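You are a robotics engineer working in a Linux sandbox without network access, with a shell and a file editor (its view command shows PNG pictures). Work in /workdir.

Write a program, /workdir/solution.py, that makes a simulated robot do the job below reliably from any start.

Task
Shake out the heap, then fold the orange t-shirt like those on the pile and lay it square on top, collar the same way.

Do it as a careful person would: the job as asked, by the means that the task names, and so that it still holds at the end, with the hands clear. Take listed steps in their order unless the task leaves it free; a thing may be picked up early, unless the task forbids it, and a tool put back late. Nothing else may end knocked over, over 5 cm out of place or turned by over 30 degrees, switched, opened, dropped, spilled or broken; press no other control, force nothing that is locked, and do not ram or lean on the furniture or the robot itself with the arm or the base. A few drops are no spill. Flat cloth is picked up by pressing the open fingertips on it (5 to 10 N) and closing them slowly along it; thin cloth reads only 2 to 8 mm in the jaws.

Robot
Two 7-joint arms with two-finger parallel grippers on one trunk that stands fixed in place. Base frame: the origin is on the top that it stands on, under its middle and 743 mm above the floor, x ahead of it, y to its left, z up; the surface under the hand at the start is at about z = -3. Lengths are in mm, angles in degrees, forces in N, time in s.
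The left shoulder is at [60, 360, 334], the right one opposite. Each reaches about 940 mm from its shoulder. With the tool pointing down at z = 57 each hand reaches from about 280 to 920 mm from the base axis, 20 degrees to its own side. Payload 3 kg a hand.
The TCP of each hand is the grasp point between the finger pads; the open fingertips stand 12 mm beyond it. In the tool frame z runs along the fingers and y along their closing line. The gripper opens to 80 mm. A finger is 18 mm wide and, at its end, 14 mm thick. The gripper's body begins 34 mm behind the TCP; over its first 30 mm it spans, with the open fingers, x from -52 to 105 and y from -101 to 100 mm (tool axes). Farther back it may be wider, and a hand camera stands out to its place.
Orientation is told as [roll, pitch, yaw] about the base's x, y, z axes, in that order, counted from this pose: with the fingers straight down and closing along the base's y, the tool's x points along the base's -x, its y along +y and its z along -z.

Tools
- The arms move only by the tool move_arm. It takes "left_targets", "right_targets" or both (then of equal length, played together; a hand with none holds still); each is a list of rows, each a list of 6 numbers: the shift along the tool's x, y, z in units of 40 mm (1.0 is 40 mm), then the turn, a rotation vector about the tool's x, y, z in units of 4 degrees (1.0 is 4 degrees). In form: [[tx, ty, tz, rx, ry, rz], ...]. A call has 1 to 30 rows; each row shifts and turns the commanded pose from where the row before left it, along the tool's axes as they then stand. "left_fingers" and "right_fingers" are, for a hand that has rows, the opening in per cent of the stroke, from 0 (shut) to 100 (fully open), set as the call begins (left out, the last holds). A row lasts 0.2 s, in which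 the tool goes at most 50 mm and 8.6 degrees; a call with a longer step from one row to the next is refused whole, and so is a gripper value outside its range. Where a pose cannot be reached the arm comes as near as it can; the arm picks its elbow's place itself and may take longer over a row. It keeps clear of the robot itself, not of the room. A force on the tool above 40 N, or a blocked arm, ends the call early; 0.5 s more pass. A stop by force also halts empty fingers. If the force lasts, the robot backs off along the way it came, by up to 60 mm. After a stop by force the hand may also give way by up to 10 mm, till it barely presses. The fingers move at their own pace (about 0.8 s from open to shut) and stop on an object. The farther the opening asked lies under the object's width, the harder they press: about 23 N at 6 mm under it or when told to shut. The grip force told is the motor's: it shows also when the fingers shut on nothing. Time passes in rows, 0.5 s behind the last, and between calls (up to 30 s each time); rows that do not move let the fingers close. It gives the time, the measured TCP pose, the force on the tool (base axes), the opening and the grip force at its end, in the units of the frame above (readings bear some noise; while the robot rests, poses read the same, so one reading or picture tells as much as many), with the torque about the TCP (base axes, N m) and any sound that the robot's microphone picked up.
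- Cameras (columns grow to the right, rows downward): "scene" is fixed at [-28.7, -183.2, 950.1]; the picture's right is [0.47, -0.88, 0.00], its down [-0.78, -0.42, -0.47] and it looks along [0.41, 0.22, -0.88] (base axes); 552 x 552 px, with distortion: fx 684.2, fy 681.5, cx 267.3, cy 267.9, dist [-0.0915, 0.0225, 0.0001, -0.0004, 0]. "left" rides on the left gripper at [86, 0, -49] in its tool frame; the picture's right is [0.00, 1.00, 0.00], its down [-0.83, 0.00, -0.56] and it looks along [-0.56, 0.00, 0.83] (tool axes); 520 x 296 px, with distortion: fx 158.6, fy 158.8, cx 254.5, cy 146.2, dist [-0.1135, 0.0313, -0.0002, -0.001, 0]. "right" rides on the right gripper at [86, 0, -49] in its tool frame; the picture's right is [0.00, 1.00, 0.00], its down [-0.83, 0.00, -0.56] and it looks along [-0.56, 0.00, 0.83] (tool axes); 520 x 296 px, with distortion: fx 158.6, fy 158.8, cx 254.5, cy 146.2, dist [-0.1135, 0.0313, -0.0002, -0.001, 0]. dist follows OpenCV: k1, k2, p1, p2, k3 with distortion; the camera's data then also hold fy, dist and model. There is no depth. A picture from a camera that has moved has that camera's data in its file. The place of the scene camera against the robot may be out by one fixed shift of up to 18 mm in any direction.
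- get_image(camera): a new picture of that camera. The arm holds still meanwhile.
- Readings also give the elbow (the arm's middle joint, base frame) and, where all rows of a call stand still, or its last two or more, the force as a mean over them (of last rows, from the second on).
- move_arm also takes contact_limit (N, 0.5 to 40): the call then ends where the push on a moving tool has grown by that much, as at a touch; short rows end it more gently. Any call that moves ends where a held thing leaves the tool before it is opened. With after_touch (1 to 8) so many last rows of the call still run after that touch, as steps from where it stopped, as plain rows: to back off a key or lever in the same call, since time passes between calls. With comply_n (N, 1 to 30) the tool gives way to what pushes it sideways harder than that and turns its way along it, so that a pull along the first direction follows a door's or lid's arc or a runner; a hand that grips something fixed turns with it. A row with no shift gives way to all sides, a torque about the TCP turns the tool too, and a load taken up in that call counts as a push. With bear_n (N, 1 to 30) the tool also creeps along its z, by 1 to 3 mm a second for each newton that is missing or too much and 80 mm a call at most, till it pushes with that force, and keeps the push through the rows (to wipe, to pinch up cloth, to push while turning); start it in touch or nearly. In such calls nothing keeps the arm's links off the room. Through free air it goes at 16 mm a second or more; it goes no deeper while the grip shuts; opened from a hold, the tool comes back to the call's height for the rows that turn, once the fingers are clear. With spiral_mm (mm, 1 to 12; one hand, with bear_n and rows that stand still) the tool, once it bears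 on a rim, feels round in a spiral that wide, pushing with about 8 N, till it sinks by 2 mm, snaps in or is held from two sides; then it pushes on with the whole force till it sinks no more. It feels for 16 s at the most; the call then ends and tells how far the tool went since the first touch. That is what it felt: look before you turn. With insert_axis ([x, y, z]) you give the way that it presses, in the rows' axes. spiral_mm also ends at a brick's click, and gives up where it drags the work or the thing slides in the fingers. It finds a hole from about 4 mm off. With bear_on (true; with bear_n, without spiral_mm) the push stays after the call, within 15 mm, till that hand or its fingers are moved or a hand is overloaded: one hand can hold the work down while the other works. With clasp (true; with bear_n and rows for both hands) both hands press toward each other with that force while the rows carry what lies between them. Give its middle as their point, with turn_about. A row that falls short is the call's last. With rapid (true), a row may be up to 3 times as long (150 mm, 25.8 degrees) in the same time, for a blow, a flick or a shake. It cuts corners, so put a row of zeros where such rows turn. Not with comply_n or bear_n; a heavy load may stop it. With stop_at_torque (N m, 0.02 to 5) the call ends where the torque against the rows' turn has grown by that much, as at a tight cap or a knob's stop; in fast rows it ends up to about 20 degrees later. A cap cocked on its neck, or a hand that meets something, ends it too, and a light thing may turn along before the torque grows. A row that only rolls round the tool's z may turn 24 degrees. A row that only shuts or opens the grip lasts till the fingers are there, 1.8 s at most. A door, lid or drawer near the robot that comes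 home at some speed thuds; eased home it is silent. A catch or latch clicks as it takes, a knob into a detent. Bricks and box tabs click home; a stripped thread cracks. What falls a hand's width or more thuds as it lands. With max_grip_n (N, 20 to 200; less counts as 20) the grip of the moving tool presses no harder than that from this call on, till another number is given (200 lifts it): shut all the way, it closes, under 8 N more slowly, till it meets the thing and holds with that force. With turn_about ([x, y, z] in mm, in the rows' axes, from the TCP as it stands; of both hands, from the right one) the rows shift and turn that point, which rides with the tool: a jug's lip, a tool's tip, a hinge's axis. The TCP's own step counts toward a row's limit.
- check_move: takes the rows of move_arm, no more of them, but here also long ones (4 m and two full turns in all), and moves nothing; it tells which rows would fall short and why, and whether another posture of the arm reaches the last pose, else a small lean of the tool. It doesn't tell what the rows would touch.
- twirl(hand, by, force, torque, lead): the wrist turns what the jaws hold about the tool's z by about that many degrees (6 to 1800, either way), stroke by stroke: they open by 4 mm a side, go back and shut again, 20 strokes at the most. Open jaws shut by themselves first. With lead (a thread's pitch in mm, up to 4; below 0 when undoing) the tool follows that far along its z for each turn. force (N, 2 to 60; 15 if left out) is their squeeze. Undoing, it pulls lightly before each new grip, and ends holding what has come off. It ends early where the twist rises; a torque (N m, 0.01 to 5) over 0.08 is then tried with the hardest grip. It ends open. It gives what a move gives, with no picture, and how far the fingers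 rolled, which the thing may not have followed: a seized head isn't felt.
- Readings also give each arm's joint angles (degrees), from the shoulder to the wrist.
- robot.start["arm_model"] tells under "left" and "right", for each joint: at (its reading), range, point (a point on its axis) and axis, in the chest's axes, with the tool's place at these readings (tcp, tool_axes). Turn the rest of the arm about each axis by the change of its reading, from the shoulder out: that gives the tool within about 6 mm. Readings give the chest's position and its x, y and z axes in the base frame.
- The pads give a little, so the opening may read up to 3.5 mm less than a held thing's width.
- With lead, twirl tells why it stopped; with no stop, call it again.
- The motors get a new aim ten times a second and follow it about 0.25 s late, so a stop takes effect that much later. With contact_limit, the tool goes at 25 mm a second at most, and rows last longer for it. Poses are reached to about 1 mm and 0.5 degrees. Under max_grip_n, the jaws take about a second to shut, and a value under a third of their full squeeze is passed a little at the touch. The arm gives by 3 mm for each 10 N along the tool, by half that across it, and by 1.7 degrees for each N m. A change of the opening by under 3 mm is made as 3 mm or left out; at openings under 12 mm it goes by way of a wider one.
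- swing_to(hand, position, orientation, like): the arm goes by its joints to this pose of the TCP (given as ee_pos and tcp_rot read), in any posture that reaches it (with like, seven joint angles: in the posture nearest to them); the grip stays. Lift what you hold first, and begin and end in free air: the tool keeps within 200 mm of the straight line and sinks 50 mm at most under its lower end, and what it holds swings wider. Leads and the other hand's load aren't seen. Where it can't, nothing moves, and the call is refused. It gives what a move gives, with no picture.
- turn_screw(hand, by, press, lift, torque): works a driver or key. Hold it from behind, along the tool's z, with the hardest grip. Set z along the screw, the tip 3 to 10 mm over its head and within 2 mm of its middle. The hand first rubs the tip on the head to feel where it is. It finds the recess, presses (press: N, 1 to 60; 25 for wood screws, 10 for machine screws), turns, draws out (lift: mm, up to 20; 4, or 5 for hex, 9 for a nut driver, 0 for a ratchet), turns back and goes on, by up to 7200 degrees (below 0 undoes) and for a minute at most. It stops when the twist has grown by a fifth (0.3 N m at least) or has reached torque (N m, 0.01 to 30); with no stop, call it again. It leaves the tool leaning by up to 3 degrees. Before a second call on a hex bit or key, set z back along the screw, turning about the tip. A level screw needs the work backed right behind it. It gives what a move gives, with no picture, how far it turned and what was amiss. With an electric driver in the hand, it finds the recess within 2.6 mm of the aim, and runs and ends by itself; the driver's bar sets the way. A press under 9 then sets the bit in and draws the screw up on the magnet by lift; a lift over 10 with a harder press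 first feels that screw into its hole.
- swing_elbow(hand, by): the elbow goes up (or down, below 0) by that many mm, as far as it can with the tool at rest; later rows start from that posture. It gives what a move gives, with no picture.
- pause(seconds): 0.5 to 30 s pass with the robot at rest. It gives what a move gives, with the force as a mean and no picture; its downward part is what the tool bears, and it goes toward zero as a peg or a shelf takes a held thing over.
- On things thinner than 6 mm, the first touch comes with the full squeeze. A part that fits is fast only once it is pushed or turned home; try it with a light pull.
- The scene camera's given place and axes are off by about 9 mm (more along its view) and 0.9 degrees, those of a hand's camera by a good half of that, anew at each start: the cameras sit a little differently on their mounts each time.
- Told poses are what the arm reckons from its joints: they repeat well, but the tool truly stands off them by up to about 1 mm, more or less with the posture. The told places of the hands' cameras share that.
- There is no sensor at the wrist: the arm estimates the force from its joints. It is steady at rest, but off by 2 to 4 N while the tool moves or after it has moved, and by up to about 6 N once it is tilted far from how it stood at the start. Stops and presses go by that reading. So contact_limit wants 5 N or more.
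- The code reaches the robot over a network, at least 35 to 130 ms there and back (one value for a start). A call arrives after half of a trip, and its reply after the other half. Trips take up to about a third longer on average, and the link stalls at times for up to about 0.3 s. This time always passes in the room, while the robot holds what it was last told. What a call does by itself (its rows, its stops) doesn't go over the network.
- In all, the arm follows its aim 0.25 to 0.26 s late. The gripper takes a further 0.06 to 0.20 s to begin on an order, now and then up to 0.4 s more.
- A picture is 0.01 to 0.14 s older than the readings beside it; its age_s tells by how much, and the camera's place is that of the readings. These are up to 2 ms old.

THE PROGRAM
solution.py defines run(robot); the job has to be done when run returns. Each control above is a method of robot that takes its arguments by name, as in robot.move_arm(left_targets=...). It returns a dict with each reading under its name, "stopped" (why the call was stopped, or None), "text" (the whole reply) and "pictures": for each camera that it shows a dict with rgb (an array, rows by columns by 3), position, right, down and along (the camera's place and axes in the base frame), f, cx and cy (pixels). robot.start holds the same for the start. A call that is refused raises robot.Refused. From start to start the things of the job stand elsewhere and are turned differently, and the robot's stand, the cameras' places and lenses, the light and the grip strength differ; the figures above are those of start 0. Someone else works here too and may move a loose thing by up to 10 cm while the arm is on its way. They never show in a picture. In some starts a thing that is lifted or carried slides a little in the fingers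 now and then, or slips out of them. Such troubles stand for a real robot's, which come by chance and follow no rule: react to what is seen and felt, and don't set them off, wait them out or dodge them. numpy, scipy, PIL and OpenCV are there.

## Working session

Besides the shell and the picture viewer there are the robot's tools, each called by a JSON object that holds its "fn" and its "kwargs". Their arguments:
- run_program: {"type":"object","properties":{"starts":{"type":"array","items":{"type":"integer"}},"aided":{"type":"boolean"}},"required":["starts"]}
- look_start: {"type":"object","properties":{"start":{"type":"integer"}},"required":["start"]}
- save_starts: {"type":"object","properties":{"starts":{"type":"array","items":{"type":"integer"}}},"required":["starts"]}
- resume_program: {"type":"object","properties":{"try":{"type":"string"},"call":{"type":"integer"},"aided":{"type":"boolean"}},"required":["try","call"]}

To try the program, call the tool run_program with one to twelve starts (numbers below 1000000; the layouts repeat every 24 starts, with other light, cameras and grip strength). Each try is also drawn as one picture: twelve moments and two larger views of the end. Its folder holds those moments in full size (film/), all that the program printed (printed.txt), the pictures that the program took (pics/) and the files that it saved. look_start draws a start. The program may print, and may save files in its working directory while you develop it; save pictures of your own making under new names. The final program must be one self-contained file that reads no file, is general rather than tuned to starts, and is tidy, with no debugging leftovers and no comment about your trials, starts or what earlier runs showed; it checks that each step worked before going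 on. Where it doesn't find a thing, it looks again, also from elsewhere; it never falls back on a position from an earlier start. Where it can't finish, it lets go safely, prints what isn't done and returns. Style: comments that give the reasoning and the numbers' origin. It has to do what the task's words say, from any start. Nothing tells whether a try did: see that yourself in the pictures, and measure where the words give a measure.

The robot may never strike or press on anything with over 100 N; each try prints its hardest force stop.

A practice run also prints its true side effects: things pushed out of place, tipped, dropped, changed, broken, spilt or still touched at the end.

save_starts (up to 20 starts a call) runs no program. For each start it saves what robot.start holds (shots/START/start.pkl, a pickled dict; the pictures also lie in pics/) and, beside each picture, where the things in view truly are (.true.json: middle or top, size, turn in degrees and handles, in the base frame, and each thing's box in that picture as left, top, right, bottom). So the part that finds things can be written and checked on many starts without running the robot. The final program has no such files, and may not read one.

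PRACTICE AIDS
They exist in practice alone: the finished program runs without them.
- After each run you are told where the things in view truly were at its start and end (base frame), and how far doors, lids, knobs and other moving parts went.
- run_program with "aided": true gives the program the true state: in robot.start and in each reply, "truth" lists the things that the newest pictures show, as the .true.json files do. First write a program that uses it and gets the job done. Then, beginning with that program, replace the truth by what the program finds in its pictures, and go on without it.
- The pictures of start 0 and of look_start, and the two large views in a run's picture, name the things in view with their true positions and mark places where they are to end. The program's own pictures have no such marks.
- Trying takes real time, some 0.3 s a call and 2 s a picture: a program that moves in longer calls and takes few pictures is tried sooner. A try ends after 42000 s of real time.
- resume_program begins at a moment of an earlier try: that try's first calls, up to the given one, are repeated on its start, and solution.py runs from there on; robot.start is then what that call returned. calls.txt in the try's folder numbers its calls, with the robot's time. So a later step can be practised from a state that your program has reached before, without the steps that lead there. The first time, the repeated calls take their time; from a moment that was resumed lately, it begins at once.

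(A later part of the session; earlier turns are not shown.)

```bash
cd /workdir && cat src/40_plan.py
```

```text
# ---------------------------------------------------------------- where there is room

# Plans count heights from the table. A "hold" is a pair of poses, left and right of a heading;
# a "place" is a frame as [x, y, angle]; a "merit" is the least room that is left, in mm.
AMPLE = 30                        # more room than this is no better
FINGER_SPAN = 56                  # between the middles of the fingers, opened for a pinch
ON_TABLE = FINGERTIP + 2          # the TCP's height in a pinch
STEP_OFF = 35                     # opening fingers step ahead, or the rear one pushes the cloth back
ROBOT_FEET = (box(-100, 135, 275, 445), box(-100, 135, -445, -275), 52 * heading(np.arange(0, 360, 30)))
FOOT_PLATES = (box(-110, 160, 260, 460), box(-110, 160, -460, -260))      # thin: cloth may lie on them


def hold(points, z, angle, tilt=0):
    """Poses for two hands at points to the left and right of a heading, closing along it.

    The cameras point away from each other. A positive tilt points the fingertips ahead.
    """
    sides = np.array([1, -1])
    z, angle, tilt = (np.asarray(v, float)[..., None] for v in (z, angle, tilt))
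    span = norm(np.diff(points, axis=-2))
    # Hands that are close lean apart, to make room for the wrists.
    return pose(points, z, angle - 90 * sides, np.interp(span, (0, 1, 120, 270), (0, -20, -20, 0)), tilt * sides)


def pinch_at(left, right):
    """A series of one hold, on the table, closing across the line between its points."""
    points = np.array([left, right], float)
    return hold(points, ON_TABLE, angle_of(points[0] - points[1]) - 90)[None]


def abreast(middle, angle, span):
    half = left_of(heading(angle)) * np.asarray(span)[..., None] / 2
    return np.stack([middle + half, middle - half], -2)


def in_places(local, places):
    """Points or poses of a local frame in the base frame, for each place of that frame."""
    places = places.reshape(places.shape[:-1] + (1,) * (local.ndim - 1) + (3,))
    ahead = heading(places[..., 2])
    xy = places[..., :2] + local[..., :1] * ahead + local[..., 1:2] * left_of(ahead)
    if local.shape[-1] == 2:
        return xy
    return pose(xy, local[..., 2], local[..., 3] + places[..., 2], local[..., 4], local[..., 5])


def ranked(plans, least_score):
    return sorted([plan for plan in plans if plan[0] > least_score], key=lambda plan: -plan[0])


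def probes_of(outline):
    edge = outline_points(outline, 30)
    return np.vstack([outline, edge, (edge[::2] + edge.mean(0)) / 2])


def best_places(rate, fresh):
    """Search about the given places for the best ones at each heading; gives their merits too."""
    dice = np.random.default_rng(0)
    places, merits = np.zeros((0, 3)), np.zeros(0)
    for spread in (30, 15, 8, 0):
        places, merits = np.vstack([places, fresh]), np.append(merits, rate(fresh))
        order, sector = np.argsort(-merits), places[:, 2] % 360 // 10
        keep = np.concatenate([order[sector[order] == k][:6] for k in range(36)])
        keep = keep[merits[keep] > merits.max() - 70]
        places, merits = places[keep], merits[keep]
        fresh = dice.choice(places, 600) + spread * dice.normal(size=(600, 3)) * [1, 1, 0.3]
    return places, merits


class Room:
    """Where on the table cloth can lie and be pinched."""

    def __init__(self, table, pile):
        grid = self.grid = Grid(table.origin, 790, 8)
        on_table = depth_in_box(table.to_local(grid.xy), TABLE_SIZE)
        from_robot = -grid.depth_in(grid.fill(*ROBOT_FEET))
        from_things = np.minimum(from_robot, -grid.depth_in(grid.fill(pile.to_base(PILE_OUTLINE))))
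        self.pile, self.before_pile = pile, pile.moved((PILE_SIZE[0] + 55, 0))
        self.on_table, self.from_robot = on_table, from_robot
        # The open shirt stays before the mast: it doesn't fit between that and an arm's foot.
        self.for_cloth = np.float32(np.min([AMPLE * (1 + on_table / OVERHANG), 1.5 * from_things, grid.xy[..., 0] + 20], 0))
        self.for_packet = np.minimum(on_table + OVERHANG / 2, from_robot)
        # No lean of the hand makes room for a fingertip, so that counts double.
        self.for_finger = 2 * np.min([on_table - 6, from_things - 18, -grid.depth_in(grid.fill(*FOOT_PLATES)) - 10], 0)

    def fingers(self, poses):
        return self.grid.sample(self.for_finger, abreast(poses[..., :2], poses[..., 3], FINGER_SPAN)).min(-1)

    def grip(self, cloth, point, depth):
        """The place nearest to a point that lies so deep in the cloth, with room to pinch."""
        places = cloth.grid.xy[cloth.depth >= min(depth, cloth.depth.max())]
        cramped = np.maximum(0.8 * FINGER_SPAN - self.grid.sample(self.for_finger, places), 0)
        return places[(norm(places - point) + cramped).argmin()]

    def floor(self, xy):
        return PILE_HEIGHT * (depth_in_box(self.pile.to_local(xy), PILE_SIZE) > -15)

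    def over_pile(self, poses):
        """How far a hand's body keeps from the pile. Heights are better known, so they count more."""
        corners = underside(poses)
        beside = -depth_in_box(self.pile.to_local(corners[..., :2]), PILE_SIZE) - 30
        top = PILE_HEIGHT + np.interp(poses[..., 2:3], (25, 60), (2, PACKET_THICKNESS))
        return np.maximum(beside, 4 * (corners[..., 2] - top)).min(-1)

    def keeps_off(self, way):
        """Whether the hand stays off the pile, and its fingertips off any edge."""
        return self.over_pile(way).min() > -12 and (way[0, 2] > PILE_HEIGHT or self.fingers(way[0]) > -22)

    def margin(self, ways):
        *own, between = clearances(ways)      # the hands can still lean away from each other
        return least([*own, np.maximum(between, between / 2), *map(self.over_pile, ways.values())])

    def roomier(self, hand, way, may_turn):
        """A hand's way with its camera on the side on which it has more room."""
        options = leaned(hand, unwound(hand, np.array([way, turned_round(way)])))
        room = least(own_clearances(*arm_shape(hand, options)) + [self.over_pile(options)])
        turn = may_turn & (np.minimum(room[1], AMPLE) > room[0] + 5)
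        return np.where(turn[..., None, None], options[1], options[0])

    def manned(self, holds):
        """The ways for each choice of hands that could go through a series of holds.

        Holds whose two points coincide are for one hand. Hands that are close together have no
        room for a camera between them.
        """
        span = norm(holds[..., 0, :2] - holds[..., 1, :2]).min(-1)
        crews = (HANDS, HANDS[::-1]) if span.any() else (HANDS[:1], HANDS[1:])
        return [{hand: self.roomier(hand, holds[..., side, :], (span == 0) | (span > 290))
                 for side, hand in enumerate(crew)} for crew in crews]

    def lying(self, outline, places):
        return self.grid.sample(self.for_cloth, in_places(probes_of(outline), places)).min(-1)

    def holding(self, holds, places):
        holds = in_places(holds, places)
        reach = np.max([self.margin(ways) for ways in self.manned(holds)], axis=0)
        return np.minimum(self.fingers(holds[..., 0, :, :]).min(-1), reach)

    def places(self, outline, later):
        """The best places to lay an outline in; later(places) rates what is to be done there."""
        grid, angles, rooms = self.grid, np.arange(0, 360, 10), []
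        for angle in angles:
            cells = np.int32(np.round(Frame((0, 0), angle).to_base(probes_of(outline)) / grid.cell))
            kernel = np.zeros((2 * abs(cells).max() + 1,) * 2, np.uint8)
            kernel[tuple(cells.T + abs(cells).max())] = 1
            rooms.append(cv2.erode(self.for_cloth, kernel, borderValue=-999))
        turn, row, column = np.nonzero(rooms > np.minimum(np.max(rooms) - 50, 0))
        roomy = np.random.default_rng(0).permutation(np.column_stack([grid.xy[row, column], angles[turn]]))

        def rate(places):
            merits = np.minimum([self.lying(outline, places), later(places)], AMPLE)
            return 0.8 * merits.min(0) + 0.2 * merits.max(0)

        return best_places(rate, roomy[:1500])


def descend(misses, start, lowest, highest):
    """Least squares by damped Newton steps, for a function that rates many trials at once."""
    best, units, stalls = start[None], np.eye(len(start)), 0
    for _ in range(40):
        # Where two clearances are equally tight, only a wide probe shows the way between them.
        here, probe = misses(best)[0], (0.3, 2, 7)[stalls]
        slopes = (misses(best + probe * units) - (misses(best - probe * units) if stalls else here)) / (probe * (1 + bool(stalls)))
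        slopes[(np.clip(best - slopes @ here, lowest, highest) == best)[0]] = 0
        steps = [np.linalg.solve(slopes @ slopes.T + damping * units, slopes @ here) for damping in np.logspace(-4, 1, 11)]
        trials = np.clip(best - steps, lowest, highest)
        costs = norm(misses(trials))
        if costs.min() < norm(here) - 0.05:
            best, stalls = trials[[costs.argmin()]], 0
        elif (stalls := stalls + 1) > 2 or norm(here) < 4:
            break
    return best


def eased(room, course, numbers=(), wanted=AMPLE / 2):
    """A scored plan whose hands lean and turn a little, so that the arms have the room wanted.

    course(numbers) gives the ways and the costs of those numbers; each number is given as
    (first guess, lowest, highest).
    """
    guess, lowest, highest = np.reshape(numbers, (-1, 3)).T
    course = functools.lru_cache(course)
    first, _ = course(tuple(guess))
    plain = np.array(list(first.values()))
    # An arm that reaches past the mast to the other side has to stay before it, and leans that way.
    passing = [hand for hand, way in first.items() if way[0, 0] > 0 > SIDE[hand] * room.pile.origin[1]]
    leans = np.array([(through_gap if hand in passing else leaned)(hand, way) - way for hand, way in first.items()])[..., 3:]
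    # Where the hand presses, both fingertips have to be down and to close the right way.
    presses = plain[..., 2] - room.floor(plain[..., :2]) < ON_TABLE + 7
    prices = np.where(presses[..., None], (1 / 4, 1 / 16, 0), (1 / 12, 1 / 16, 1 / 16))
    leans[prices == 0] = 0

    def leaning(trials):
        ways, costs = zip(*(course(tuple(trial[:len(guess)])) for trial in trials))
        ways = np.array([list(each.values()) for each in ways])
        tilts = trials[:, len(guess):].reshape(-1, *leans.shape)
        ways[..., 3:] += tilts
        return dict(zip(first, np.swapaxes(ways, 0, 1))), [np.array(costs), tilts * prices, np.diff(tilts, axis=2) / 16]

    def shortfalls(trials):
        ways, costs = leaning(trials)
        ways = divided(ways, 1 + norm(np.diff(plain[0, :, :4], axis=0)) / 60)
        rooms = [clearance - wanted for clearance in clearances(ways)]
        for hand, way in ways.items():
            rooms += [room.over_pile(way), 4 * (underside(way)[..., 2].min(-1) - PACKET_THICKNESS)]
            if hand in passing:
                rooms.append(8 * (SIDE[hand] * bearing(hand, elbow_and_wrist(hand, way)[1]) + 100))
        costs += [np.minimum(left, 0) / 2 for left in np.broadcast_arrays(*rooms)]
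        return np.hstack([cost.reshape(len(cost), -1) for cost in costs])

    best = descend(shortfalls, np.append(guess, leans), np.append(lowest, np.where(prices, -80, 0)),
                   np.append(highest, np.where(prices, 80, 0)))
    log('eased', round(-norm(shortfalls(best))[0]), best[0, :len(guess)], list(first), abs(best)[0, len(guess):].reshape(-1, 3).max(0), why(room, part(leaning(best)[0], 0)))
    return -norm(shortfalls(best))[0], part(leaning(best)[0], 0)


# ---------------------------------------------------------------- plans for shaking out

DRAG = 40                         # hanging cloth is dragged so far as it is laid, to draw it out
HANGING = 6                       # the pose of a lay's way at which the cloth hangs free
NEARLY_FLAT = 0.8 * FLAT.area
DIAGONAL = 545                    # from a grip at a cuff to the hem's far corner


def lay_plans(room, points, angle, middle, length, width, places, merits, lead=0):
    """Scored ways that take the cloth up at one or two points, let it hang and lay it down.

    A place is where the hands let go, a width apart, and the heading on which they get there.
    The left point leads: it hangs so much higher and is laid so much farther; the right one lags.
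    """
    start = points.mean(0)
    hang = places[:, :2] - (length + DRAG) * heading(places[:, 2])
    # It is first peeled up toward its own middle, so that it isn't dragged over anything.
    carried = np.array([0, 0, 0, 0.25, 0.5, 0.75, 1, 1, 1, 1, 1, 1, 1])
    laid = np.array([0, 0.5, 0.85, 1, 1 + STEP_OFF / (length + DRAG)])
    xy = (start + middle) / 2 + carried[:, None] * (hang - (start + middle) / 2)[:, None]
    xy[:, :2] = start
    xy[:, -5:] += laid[:, None] * (places[:, :2] - hang)[:, None]
    top = length + PILE_HEIGHT + 25
    z = [ON_TABLE, 55, *top * np.array([0.55, 0.8, 0.95, 1, 1, 1]), *np.interp(laid, (0, 1), (length + 15, 23))]
    spans = np.where(np.arange(len(z)) <= HANGING, norm(points[0] - points[-1]), width)
    plans = []
    for turn in ((places[:, 2] - angle) % 360 - extra for extra in (0, 360)):
        angles = angle + carried * turn[:, None]
        holds = hold(abreast(xy, angles, spans), z, angles)
        holds[:, 3:-2, :, 2] += lead * MIRROR
        holds[:, -2:, :, :2] += lead * MIRROR[:, None] * heading(angles[:, -2:, None])
        for ways in room.manned(holds):
            at_pinch = min(room.margin(part(ways, np.s_[0, :1])), *room.fingers(holds[0, 0]))
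            if at_pinch > -30:
                reach = room.margin({hand: way[:, 2:] for hand, way in ways.items()})
                scores = np.minimum(merits, reach + 5) + np.minimum(np.maximum(merits, reach), 0) + min(at_pinch, 10) - abs(turn) / 20
                plans += [(scores[k], {hand: way[k] for hand, way in ways.items()})
                          for k in np.argsort(-scores)[:3] if reach[k] > -50]
    return plans


def plans_by_tip(room, cloth, tips):
    """Hung from one point, the shirt is drawn into a strip whose far end is a corner."""
    places = room.places(box(-DIAGONAL, 20, -100, 100), lambda places: np.min(
        [room.holding(pinch_at((0, 0), (-490, y)), places) for y in (-70, 70)], axis=0))
    for tip in tips:
        yield [(score - abs(askew) / 2, ways) for askew in (0, -45, 45, 90) for score, ways in
               lay_plans(room, room.grip(cloth, tip, 16)[None], angle_of(tip - cloth.middle) + 90 + askew,
                         cloth.middle, DIAGONAL - 15, 0, *places)]


def plans_by_ends(room, cloth):
    """Drawn taut between two corners, the shirt hangs flat but for one fold."""
    points = np.array([room.grip(cloth, end, 14) for end in cloth.ends()])
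    # The other corners then lie about 330 behind the hands and 120 to 160 from the middle.
    half = np.array([[10, 290], [-150, 270], [-340, 165]])
    next_grips = [((0, 260), (-315, 120)), ((0, -260), (-315, -120)), ((-325, 160), (-325, -160))]
< truncated lines 273-314 >
...up), ways) for score, ways in
                      lay_plans(room, pair, angle_of(pair[0] - pair[1]) - 90, cloth.middle,
                                -hands.to_local(FLAT.outline)[:, 0].min(), 2 * half + 20, places, merits, lead)]
    return plans


SPOTS = np.array([spot * (1, side) for spot in (HEM, (CUFF + CUFF_LOW) / 2, NECK + (10, 0)) for side in (1, -1)])
SLIGHT_LACK = np.repeat([18, 22, 11], 2)      # at these spots; a pleat below the neck would end up on top
GROSS_LACK = np.repeat([140, 55, 80], 2)      # more than this is a fold, which no stroke draws out


def lack_at_spots(cloth, frame):
    """How far the flat shirt falls short at the hem's corners, the cuffs and, counted from the hem, the neck."""
    spots = SPOTS.copy()
    for neck in spots[-2:]:
        neck[0] += min(cloth.edge_from(frame, (200, neck[1]), (-1, 0))[0], 15)
    return cloth.lack(frame.to_base(spots))


def stroke_plans(room, cloth, frame, spot, lack):
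    """One hand presses near the cloth's edge and draws it outward to a spot, by a little more than it lacks."""
    outward = unit(spot - FLAT.middle)
    edge = cloth.edge_from(frame, FLAT.middle, outward)
    start, angle = room.grip(cloth, frame.to_base(edge - 32 * outward), 22), frame.angle + angle_of(outward)
    plans = []
    for share, across in itertools.product((1, 0.7, 0.4), (90, 0)):
        xy = start + np.outer([0, share * min(lack + 10, 80)], heading(angle))
        holds = hold(abreast(xy, 0, 0), ON_TABLE, [angle + across] * 2)
        if room.fingers(holds).min() > -22:
            plans += [(min(room.margin(ways), 0) + 30 * share + across / 30, ways) for ways in room.manned(holds)]
    return plans


# ---------------------------------------------------------------- plans for folding

SIDE_GRIPS = np.array([[22, HEM[1]], [340, 255]])     # the hem's corner and the cuff
DROP = 14                         # lower fingertips would drag the cloth that they sweep over
SIDE_BITE, END_BITE = 24, 30      # the inner finger comes down so far in from the cloth's edge
BESIDE = 10                       # and the outer one so far beside it


def fold_holds(edges, creases, angle, bite, drops):
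    """Holds that take two points of the cloth's edge over a crease, toward a heading.

    The fingertips let go at the heights drops, and sweep on to unroll what they have pinched.
    """
    ahead = heading(angle)
    order = np.argsort(-edges @ left_of(ahead))
    radius = ((creases - edges) @ ahead - bite / 4)[order]
    swung = np.array([0, 0, 0.85, 1.15, 1.85, 2, 2])[:, None]
    along = np.maximum(swung * radius, bite)
    along[0] = (bite - BESIDE) / 2
    along[-1] += bite + 22
    # Tilted ahead, the outer finger reaches the table beside the cloth and gets under its edge.
    holds = hold(edges[order] + along[..., None] * ahead, FINGERTIP, angle, [EDGE_TILT, 5, 0, -5, -10, 0, 5])
    # The path is lower than a circle, so that the flap stays slack and doesn't lift the rest.
    holds[..., 2] += np.take(drops, order) + 0.8 * (1 - abs(swung - 1)) * (radius - bite / 2) + 3 * (swung < 2)
    holds[0, :, 2] = ON_TABLE + 2
    return holds


def side_holds(side, edges, bite):
    """Toward the hem the crease slants inward, and the hem's corner goes square across it."""
    holds = fold_holds(edges, np.outer((HEM_CREASE + 3, CREASE + TOP), (0, side)), -90 * side, bite, (DROP, DROP + 3))
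    at_hem = holds[:, holds[0, :, 0].argmin()]
    at_hem[:, 0] += abs(at_hem[:, 1] - at_hem[0, 1]) * SLANT
    return holds
TOP, SLANT = 0, 0.12


def side_fold(side, cloth, frame, bite):
    return side_holds(side, np.array([cloth.edge_from(frame, (x, 0), (0, side)) for x in SIDE_GRIPS[:, 0]]), bite)


def end_fold(cloth, frame, bite):
    """The collar's half goes over the rest; the crease takes up about 15 mm of it."""
    beside_neck = [cloth.edge_from(frame, (385, 0), (0, side)) - (0, 18 * side) for side in (1, -1)]
    edges = np.array([cloth.edge_from(frame, point, (1, 0)) for point in beside_neck])
    return fold_holds(edges, (frame.to_local(cloth.edge)[:, 0].max() - PILE_SIZE[0] - 15, 0), 180, bite, (DROP + 8,) * 2)


def side_fold_merits(room, places):
    return np.array([room.holding(side_holds(side, SIDE_GRIPS * (1, side), SIDE_BITE)[::2], places) for side in (1, -1)])


def slide_plans(room, frame, outline, press, later, lead):
    """Scored ways that press on the cloth and slide it, to where later(places) is good enough.

    Cloth that reaches far from the fingers can only be pulled, in the direction lead.
    """
    middle, body = outline.mean(0), np.clip(outline, (-np.inf, -CREASE), (np.inf, CREASE))
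    here, shares = frame.place, np.linspace(0, 1, 7)[:, None]

    def paths(places):
        """The cloth turns about its middle."""
        steps = here + shares * (places - here)[:, None]
        middles = in_places(middle, steps)
        steps[..., :2] += middles[:, :1] + shares * (middles[:, -1:] - middles[:, :1]) - middles
        return steps

    def rate(places):
        merits = [later(places), room.lying(outline, paths(places)[:, 2:]).min(-1) + 15,
                  AMPLE + 2 * room.grid.sample(room.on_table, in_places(body, places)).min(-1),
                  room.holding(press, places), np.full(len(places), AMPLE)]
        moves = frame.to_local(in_places(outline, places)) - outline
        if lead is not None:
            merits.append((moves @ lead - 0.7 * abs(moves @ left_of(lead))).min(-1) + AMPLE)
        return np.min(merits, axis=0) - norm(moves).mean(-1) / 12

    dice = np.random.default_rng(0)
    by_pile = frame.moved(*frame.offset_of(room.before_pile)).place
    places = np.vstack([dice.normal(about, spread, (400, 3)) for about, spread in (
        (here, (30, 30, 8)), (here, (90, 90, 25)), (here, (150, 150, 100)), (by_pile, (30, 30, 8)))])
    places[:, :2] += in_places(middle, here * (0, 0, 1)) - in_places(middle, places * (0, 0, 1))
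    places, merits = best_places(rate, places)
    plans = []
    for ways in room.manned(in_places(press[0], paths(places))):
        scores = merits + 2 * np.minimum(room.margin(ways), 0)
        plans += [(scores[k], {hand: way[k] for hand, way in ways.items()}) for k in np.argsort(-scores)[:3]]
    return plans


# ---------------------------------------------------------------- plans for stacking

# The folded shirt, the "packet", is always held at its folded edge, where no layer can escape.
ON_PILE = PILE_HEIGHT + FINGERTIP + 14        # the TCP's height as it lets go over the pile
# Laying it, a hand goes through these distances from the pile's folded edge and heights, from
# where the hanging end first touches; the cloth then neither slides nor bunches.
LAYING = np.array([(236, PILE_HEIGHT + 229), (152, PILE_HEIGHT + 150), (50, PILE_HEIGHT + 50), (18, ON_PILE)], float)
OVER_PILE = 6                     # the pose of a carry's way at which the packet hangs by the pile
GAP = np.array([[250, 140], [20, 180]])       # the way between the mast and an arm
GRIP = 60
SPREAD = 97                       # the mean distance of its weight from its middle


def folded_edge(ys, inward):
    return np.array([[inward - PILE_SIZE[0] / 2, y] for y in ys])


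def misplacement(packet, pile):
    """How far the packet's worst edge lies from the pile's."""
    return abs(pile.to_local(packet.to_base(PACKET.outline)) - PACKET.outline).max()


def carry_course(room, packet, hands, turned, numbers):
    """Two hands hang the packet from its corners and lay it on the pile, collar first.

    Where the farther arm can't follow, its hand may let go at some height, and the packet may be
    laid short, on an arc, to be dragged on afterwards. A turned hand has its camera inward.
    """
    *detours, lift, short, bend, height = numbers
    arc = short / 160 * np.degrees(bend / 100)
    axle = 2 * SPREAD ** 2 / PILE_SIZE[0]         # a dragged packet follows like a trailer
    goal = room.pile.moved((axle, 0) + short * heading(arc / 2), arc).moved((-axle, 0))
    top, floor = LAYING[0, 1] + 45, room.floor(packet.to_base(folded_edge([0], END_BITE)[0]))
    lifting = np.array([((END_BITE - BESIDE) / 2, floor + ON_TABLE + 6), (END_BITE, floor + 42), (140, floor + 184), (160, top)])
    laying = np.vstack([(LAYING[0, 0], top + lift / 2), LAYING, LAYING[-1] + (-STEP_OFF, 6)])
    middles = np.vstack([frame.to_base(folded_edge([0], x)) for frame, steps in ((packet, lifting), (goal, laying)) for x, _ in steps])
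    detours, turn = np.reshape(detours, (2, 3)), wrap(goal.angle - packet.angle)
    behind_mast = room.pile.origin[0] < 0 < packet.origin[0]
    via = GAP * (1, np.sign(room.pile.origin[1])) if behind_mast else along_way(middles[3:5], (1 / 3, 2 / 3))
    middles = np.insert(middles, 4, via + detours[:, :2], axis=0)
    angles = packet.angle + 180 + np.array([0] * 4 + [*turn * np.array([1, 2]) / 3 + detours[:, 2]] + [turn] * 6)
    spans = 2 * GRIP + 5 * (np.arange(len(angles)) > 1)        # the hands part to keep the edge taut
    holds = hold(abreast(middles, angles, spans), [*lifting[:, 1], top + lift / 2, top + lift, *laying[:, 1]], angles,
                 [-EDGE_TILT, -5] + [0] * 7 + [-5, -15, -15])
    far = np.argmax([norm(room.pile.origin - SHOULDER[hand][:2]) for hand in hands])
    last = np.interp(ON_PILE + height, *LAYING[::-1, ::-1].T) - max(STEP_OFF - 2 * height, 0), ON_PILE + height
    behind, above = np.maximum(last - laying, 0).T
    # The hand that stays behind comes inward, or the cloth between the hands would be torn from them.
    inward = np.pad(spans[-1] - np.sqrt(spans[-1] ** 2 - behind[:-1] ** 2 - above[:-1] ** 2), (0, 1), "edge")
    holds[OVER_PILE:, far, :3] += np.column_stack([np.outer(behind, goal.x) + np.outer(inward, MIRROR[far] * goal.y), above])
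    ways = {hand: unwound(hand, turned_round(way) if about else way) for hand, way, about in zip(hands, np.swapaxes(holds, 0, 1), turned)}
    # The hanging packet has to pass the mast and the arms' feet, and to find room where it lands.
    sides = abreast(middles[3:-3], angles[3:-3], PILE_SIZE[1])
    swept = ndimage.zoom(sides, (3, 2, 1), order=1, mode="nearest").reshape(-1, 2)
    rooms = room.grid.sample(room.from_robot, swept) - 20, room.grid.sample(room.for_packet, goal.to_base(PACKET.edge[::3]))
    return ways, np.concatenate([np.minimum(np.concatenate(rooms), 0) / 5, detours.ravel() / 60,
                                 [lift / 60, short / 12, bend / 25, height / 5]])


def carry_plans(room, packet, wanted, least_score):
    """The best few scored ways for the carry, worked out from several first guesses."""
    plans = []
    for (height, short), turned, hands in itertools.product(
            ((0, 0), (45, 0), (45, 80), (45, 160)), ((0, 0), (0, 1), (1, 0)), (HANDS, HANDS[::-1])):
        numbers = [(0, -300, 300), (0, -300, 300), (0, -80, 80)] * 2 + [
            (120 if height else 10, 0, 200), (short, 0, 180), (0, -50, 50), (height, 0, GRIP)]
        course = functools.partial(carry_course, room, packet, hands, turned)
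        ways, _ = course(np.array(numbers)[:, 0])
        crossed = (ways["left"] - ways["right"])[[0, OVER_PILE], 1].min() < -110
        if not crossed and least(clearances({hand: leaned(hand, way[:1]) for hand, way in ways.items()})) > -25:
            plans.append(eased(room, course, numbers, wanted))
            if plans[-1][0] > -6:
                break
    return ranked(plans, least_score)[:4]


def dragged(packet, grip, path):
    """The packet's frames as a point of it is drawn along a path; it turns freely about that point."""
    frames = [packet]
    for step, point in zip(np.diff(path, axis=0), path[1:]):
        lever = frames[-1].to_base(grip) - frames[-1].origin
        turn = np.degrees(step @ left_of(lever) / (lever @ lever + SPREAD ** 2))
        frames.append(Frame(point, frames[-1].angle + turn).moved(-grip))
    return frames


def drag_plans(room, packet):
    """One hand drags the packet onto the pile by that point of its folded edge that squares it best."""
    pile, shares = room.pile, np.linspace(0, 1, 9)
    drags = []
    for grip, bow in itertools.product(folded_edge(range(-80, 81, 20), END_BITE / 2), np.linspace(-0.3, 0.3, 21)):
        start, end = packet.to_base(grip), pile.to_base(grip)
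        path = start + np.outer(shares, end - start) + np.outer(bow * np.sin(np.pi * shares), left_of(end - start))
        frames = dragged(packet, grip, path)
        off = misplacement(frames[-1], pile)
        # Cloth can't be pushed, and a packet that meets the pile askew would shove it.
        if (off < min(0.7 * misplacement(packet, pile), 30) and (end - start) @ unit(start - packet.origin) > -4
                and all(abs(wrap(frame.angle - pile.angle)) < 30 for frame in frames)
                and room.grid.sample(room.from_robot, path[:5]).min() > CREASE - 25 - abs(grip[1])):
            drags.append((off + abs(grip[1]) * norm(end - start) / 400 + 10 * abs(bow), path))
    if not drags:
        return []
    _, path = min(drags, key=lambda drag: drag[0])
    distance = norm(path[-1] - path[0])
    # Held lower, the drooping corners would catch on the pile's edge and push it along.
    heights = ON_PILE + np.minimum(np.where(shares < 0.5, 1 / 3, 0.7 * (1 - shares)) * distance, LIFT)
    return pull_plans(room, path, heights, packet.angle, pile.angle)
LIFT = 50


def pull_plans(room, path, heights, first, last):
    """One hand pinches an edge of the packet and takes it along a path; first and last point inward from that edge."""
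    floor = room.floor(path[0])
    xy = np.vstack([path[0] + np.outer((-BESIDE / 2, END_BITE / 2), heading(first)), path, path[-1] - STEP_OFF * heading(last)])
    angles = first + 180 + np.array([0, 0, *np.linspace(0, 1, len(path)), 1]) * wrap(last - first)
    holds = hold(abreast(xy, angles, 0), [floor + ON_TABLE + 6, floor + 30, *heights, ON_PILE + 6], angles,
                 [-EDGE_TILT, -5] + [0] * (len(path) - 1) + [-10, -10])
    return [(room.margin(ways), ways) for ways in room.manned(holds)]


def tug_plans(room, cloth, packet):
    """One hand draws that corner of the folded edge outward which lies farthest within the pile's."""
    pile = room.pile
    outline = pile.to_local(cloth.edge)
    outward = np.array([(-1, 1), (-1, -1)])
    corners = outline[(outline @ outward.T).argmax(0)]
    # A packet that is shorter than the pile is to lack as much at either end.
    length = np.clip(outline[:, 0].max() - corners[:, 0].mean(), 224, PILE_SIZE[0])
    lacks = np.maximum((length / 2 - 5, CREASE - 6) - corners * outward, 0)
    side = norm(lacks).argmax()
    log('TUG', corners.ravel(), lacks.ravel())
    if norm(lacks[side]) < 13:
        return []
    start = Frame(pile.to_base(corners[side]), packet.angle).to_base(-outward[side] * (END_BITE / 2 - 3, 17))
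    path = start + np.outer((0, 0.5, 1), pile.to_base(lacks[side] * outward[side]) - pile.origin)
    return pull_plans(room, path, ON_PILE + np.array([8, 12, 0]), packet.angle, pile.angle)
```

```bash
cd /workdir && sed -n 265,320p src/40_plan.py; cat src/10_base.py
```

```text
def plans_by_ends(room, cloth):
    """Drawn taut between two corners, the shirt hangs flat but for one fold."""
    points = np.array([room.grip(cloth, end, 14) for end in cloth.ends()])
    # The other corners then lie about 330 behind the hands and 120 to 160 from the middle.
    half = np.array([[10, 290], [-150, 270], [-340, 165]])
    next_grips = [((0, 260), (-315, 120)), ((0, -260), (-315, -120)), ((-325, 160), (-325, -160))]
    places = room.places(np.vstack([half, half[::-1] * MIRROR]), lambda places: np.min(
        [room.holding(pinch_at(*pair), places) for pair in next_grips], axis=0))
    return [plan for pair in (points, points[::-1]) for plan in
            lay_plans(room, pair, angle_of(pair[0] - pair[1]) - 90, cloth.middle, 320, DIAGONAL, *places)]


# Corners with the direction in which they jut out, and pairs of them that the whole shirt can
# hang from, with the heading on which it is then laid and a cost: from the shoulders, the sleeves
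# flop over. From a cuff it hangs with the hem nearly plumb, or the hem would fall into a pleat.
CORNERS = {"hem": (HEM, heading(140)), "cuff": (CUFF, heading(80)), "shoulder": (SHOULDER_SEAM - (-4, 14), heading(20))}
EDGES = ((("hem", -1), ("hem", 1), 180, 0), (("shoulder", 1), ("shoulder", -1), 0, 45),
         (("hem", 1), ("cuff", 1), 95, 0), (("cuff", -1), ("hem", -1), -95, 0))


def plans_by_edge(room, cloth, lie, held):
    """Hung from both ends of an edge, the shirt comes to lie flat; it is to lie on its front."""
    def later(places):
        sides = np.minimum(side_fold_merits(room, places), AMPLE)
        again = room.holding(pinch_at(HEM - (-18, 18), (HEM - (-18, 18)) * MIRROR), places)
        return np.maximum(sides.max(0) + np.clip(sides.min(0), -80, 0) / 8, np.minimum(again, 0) - 30)

    frames, merits = room.places(FLAT.outline, later)
    front_up = cloth.shows_print() == (lie.past_fold(PRINT) < 0)
    plans = []
    for *ends, toward, cost in EDGES:
        corners, outward = np.stack([np.array(CORNERS[name]) * (1, side) for name, side in ends], 1)
        grips = corners - 24 * outward
        # Where the cloth lies doubled, a pinch catches both parts. A small flap is taken at its crease.
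        doubled = (lie.overlap(grips) > -15) & (abs(lie.past_fold(grips)) > 25)
        if doubled.any() and cloth.area < NEARLY_FLAT:
            continue
        tips, aims = (np.where(doubled[:, None], lie.frame.to_base(local), lie.place(local)) for local in (corners, grips))
        points = np.array([room.grip(cloth, cloth.corner(tip, unit(tip - aim)) + aim - tip, 14) for tip, aim in zip(tips, aims)])
        cost += np.maximum(norm(points - aims) - 15, 0).sum() / 3
        # The grip that left the shirt like this would do so again.
        cost += 40 * all(any(norm(point - before) < 90 for before in held) for point in points)
        for flips in (False, True):
            pair, lying, turn = (points[::-1], grips[::-1] * MIRROR, -toward) if flips else (points, grips, toward)
            hands = Frame(lying.mean(0), turn)
            lead, half = hands.to_local(lying[0])
            places = np.column_stack([in_places(hands.origin, frames), frames[:, 2] + turn])
            plans += [(score - cost - 50 * (flips != front_up), ways) for score, ways in
                      lay_plans(room, pair, angle_of(pair[0] - pair[1]) - 90, cloth.middle,
                                -hands.to_local(FLAT.outline)[:, 0].min(), 2 * half + 20, places, merits, lead)]
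    return plans


SPOTS = np.array([spot * (1, side) for spot in (HEM, (CUFF + CUFF_LOW) / 2, NECK + (10, 0)) for side in (1, -1)])
"""Shake out a crumpled t-shirt, fold it like those on the pile and lay it on top.

Lengths are in mm, angles in degrees, forces in N; places are in the base frame.
"""
import contextlib
import functools
import itertools

import cv2
import numpy as np
from scipy import ndimage, optimize
from scipy.sparse import csgraph
from scipy.spatial.transform import Rotation

HANDS = ("left", "right")
SIDE = {"left": 1, "right": -1}
OTHER = {"left": "right", "right": "left"}


class Trouble(Exception):
    """A step did not work; the job looks at the shirt again and goes on from there."""


# ---------------------------------------------------------------- plane geometry

def norm(v):
    return np.linalg.norm(v, axis=-1)


def unit(v):
    v = np.asarray(v, float)
    return v / np.maximum(norm(v), 1e-9)[..., None]


def heading(angle):
    return np.stack([np.cos(np.radians(angle)), np.sin(np.radians(angle))], -1)


def angle_of(v):
    return np.degrees(np.arctan2(v[..., 1], v[..., 0]))


def wrap(angle):
    return (angle + 180) % 360 - 180


def left_of(v):
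    return np.stack([-v[..., 1], v[..., 0]], -1)


def box(x0, x1, y0, y1):
    return np.array([[x0, y0], [x1, y0], [x1, y1], [x0, y1]], float)


def outline_points(polygon, spacing):
    """Points at even spacing round a closed polygon."""
    ring = np.vstack([polygon, polygon[:1]])
    run = np.concatenate([[0], np.cumsum(norm(np.diff(ring, axis=0)))])
    marks = np.arange(0, run[-1], spacing)
    return np.stack([np.interp(marks, run, ring[:, k]) for k in (0, 1)], -1)


class Frame:
    """A place and heading on the table. For a shirt, x runs from hem to collar."""

    def __init__(self, origin, angle):
        self.origin, self.angle = np.array(origin, float), float(angle)
        self.x = heading(angle)
        self.y = left_of(self.x)

    def to_base(self, local):
        return self.origin + np.asarray(local, float) @ np.array([self.x, self.y])

    def to_local(self, xy):
        return (np.asarray(xy, float) - self.origin) @ np.array([self.x, self.y]).T

    def moved(self, local, turn=0):
        return Frame(self.to_base(local), self.angle + turn)

    def offset_of(self, other):
        """The move that takes this frame to another."""
        return self.to_local(other.origin), wrap(other.angle - self.angle)

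    @property
    def place(self):
        return np.append(self.origin, self.angle)

    @classmethod
    def at(cls, place):
        return cls(place[:2], place[2])


class Grid:
    """A square top-down map; rows run along the base's x, columns along its y."""

    def __init__(self, centre, reach, cell):
        self.cell = cell
        self.corner = np.asarray(centre, float) - reach
        self.shape = (int(2 * reach / cell) + 1,) * 2
        self.xy = self.corner + cell * np.moveaxis(np.indices(self.shape), 0, -1)

    def index(self, xy):
        return (np.asarray(xy, float) - self.corner) / self.cell

    def sample(self, values, xy):
        where = np.moveaxis(self.index(np.atleast_2d(xy)), -1, 0)
        return ndimage.map_coordinates(values, where, order=1, mode="nearest", output=float)

    def fill(self, *polygons):
        mask = np.zeros(self.shape, np.uint8)
        for polygon in polygons:
            cv2.fillPoly(mask, [np.int32(self.index(polygon)[:, ::-1] * 16)], 1, shift=4)
        return mask > 0

    def depth_in(self, mask):
        """Distance to the mask's edge: positive inside it, negative outside."""
        inside, outside = (cv2.distanceTransform(np.uint8(m), cv2.DIST_L2, 5).clip(0, 9999) for m in (mask, ~mask))
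        return np.where(mask, inside - 0.5, 0.5 - outside) * self.cell

    def outline(self, mask):
        rings = cv2.findContours(np.uint8(mask), cv2.RETR_EXTERNAL, cv2.CHAIN_APPROX_NONE)[0]
        return self.corner + self.cell * max(rings, key=cv2.contourArea)[:, 0, ::-1]


def largest_part(mask):
    labels, count = ndimage.label(mask)
    return labels == 1 + np.bincount(labels.ravel())[1:].argmax() if count else mask


def opened(mask, size):
    """The mask without what is thinner than size cells."""
    disc = cv2.getStructuringElement(cv2.MORPH_ELLIPSE, (size, size))
    return cv2.morphologyEx(np.uint8(mask), cv2.MORPH_OPEN, disc) > 0
```

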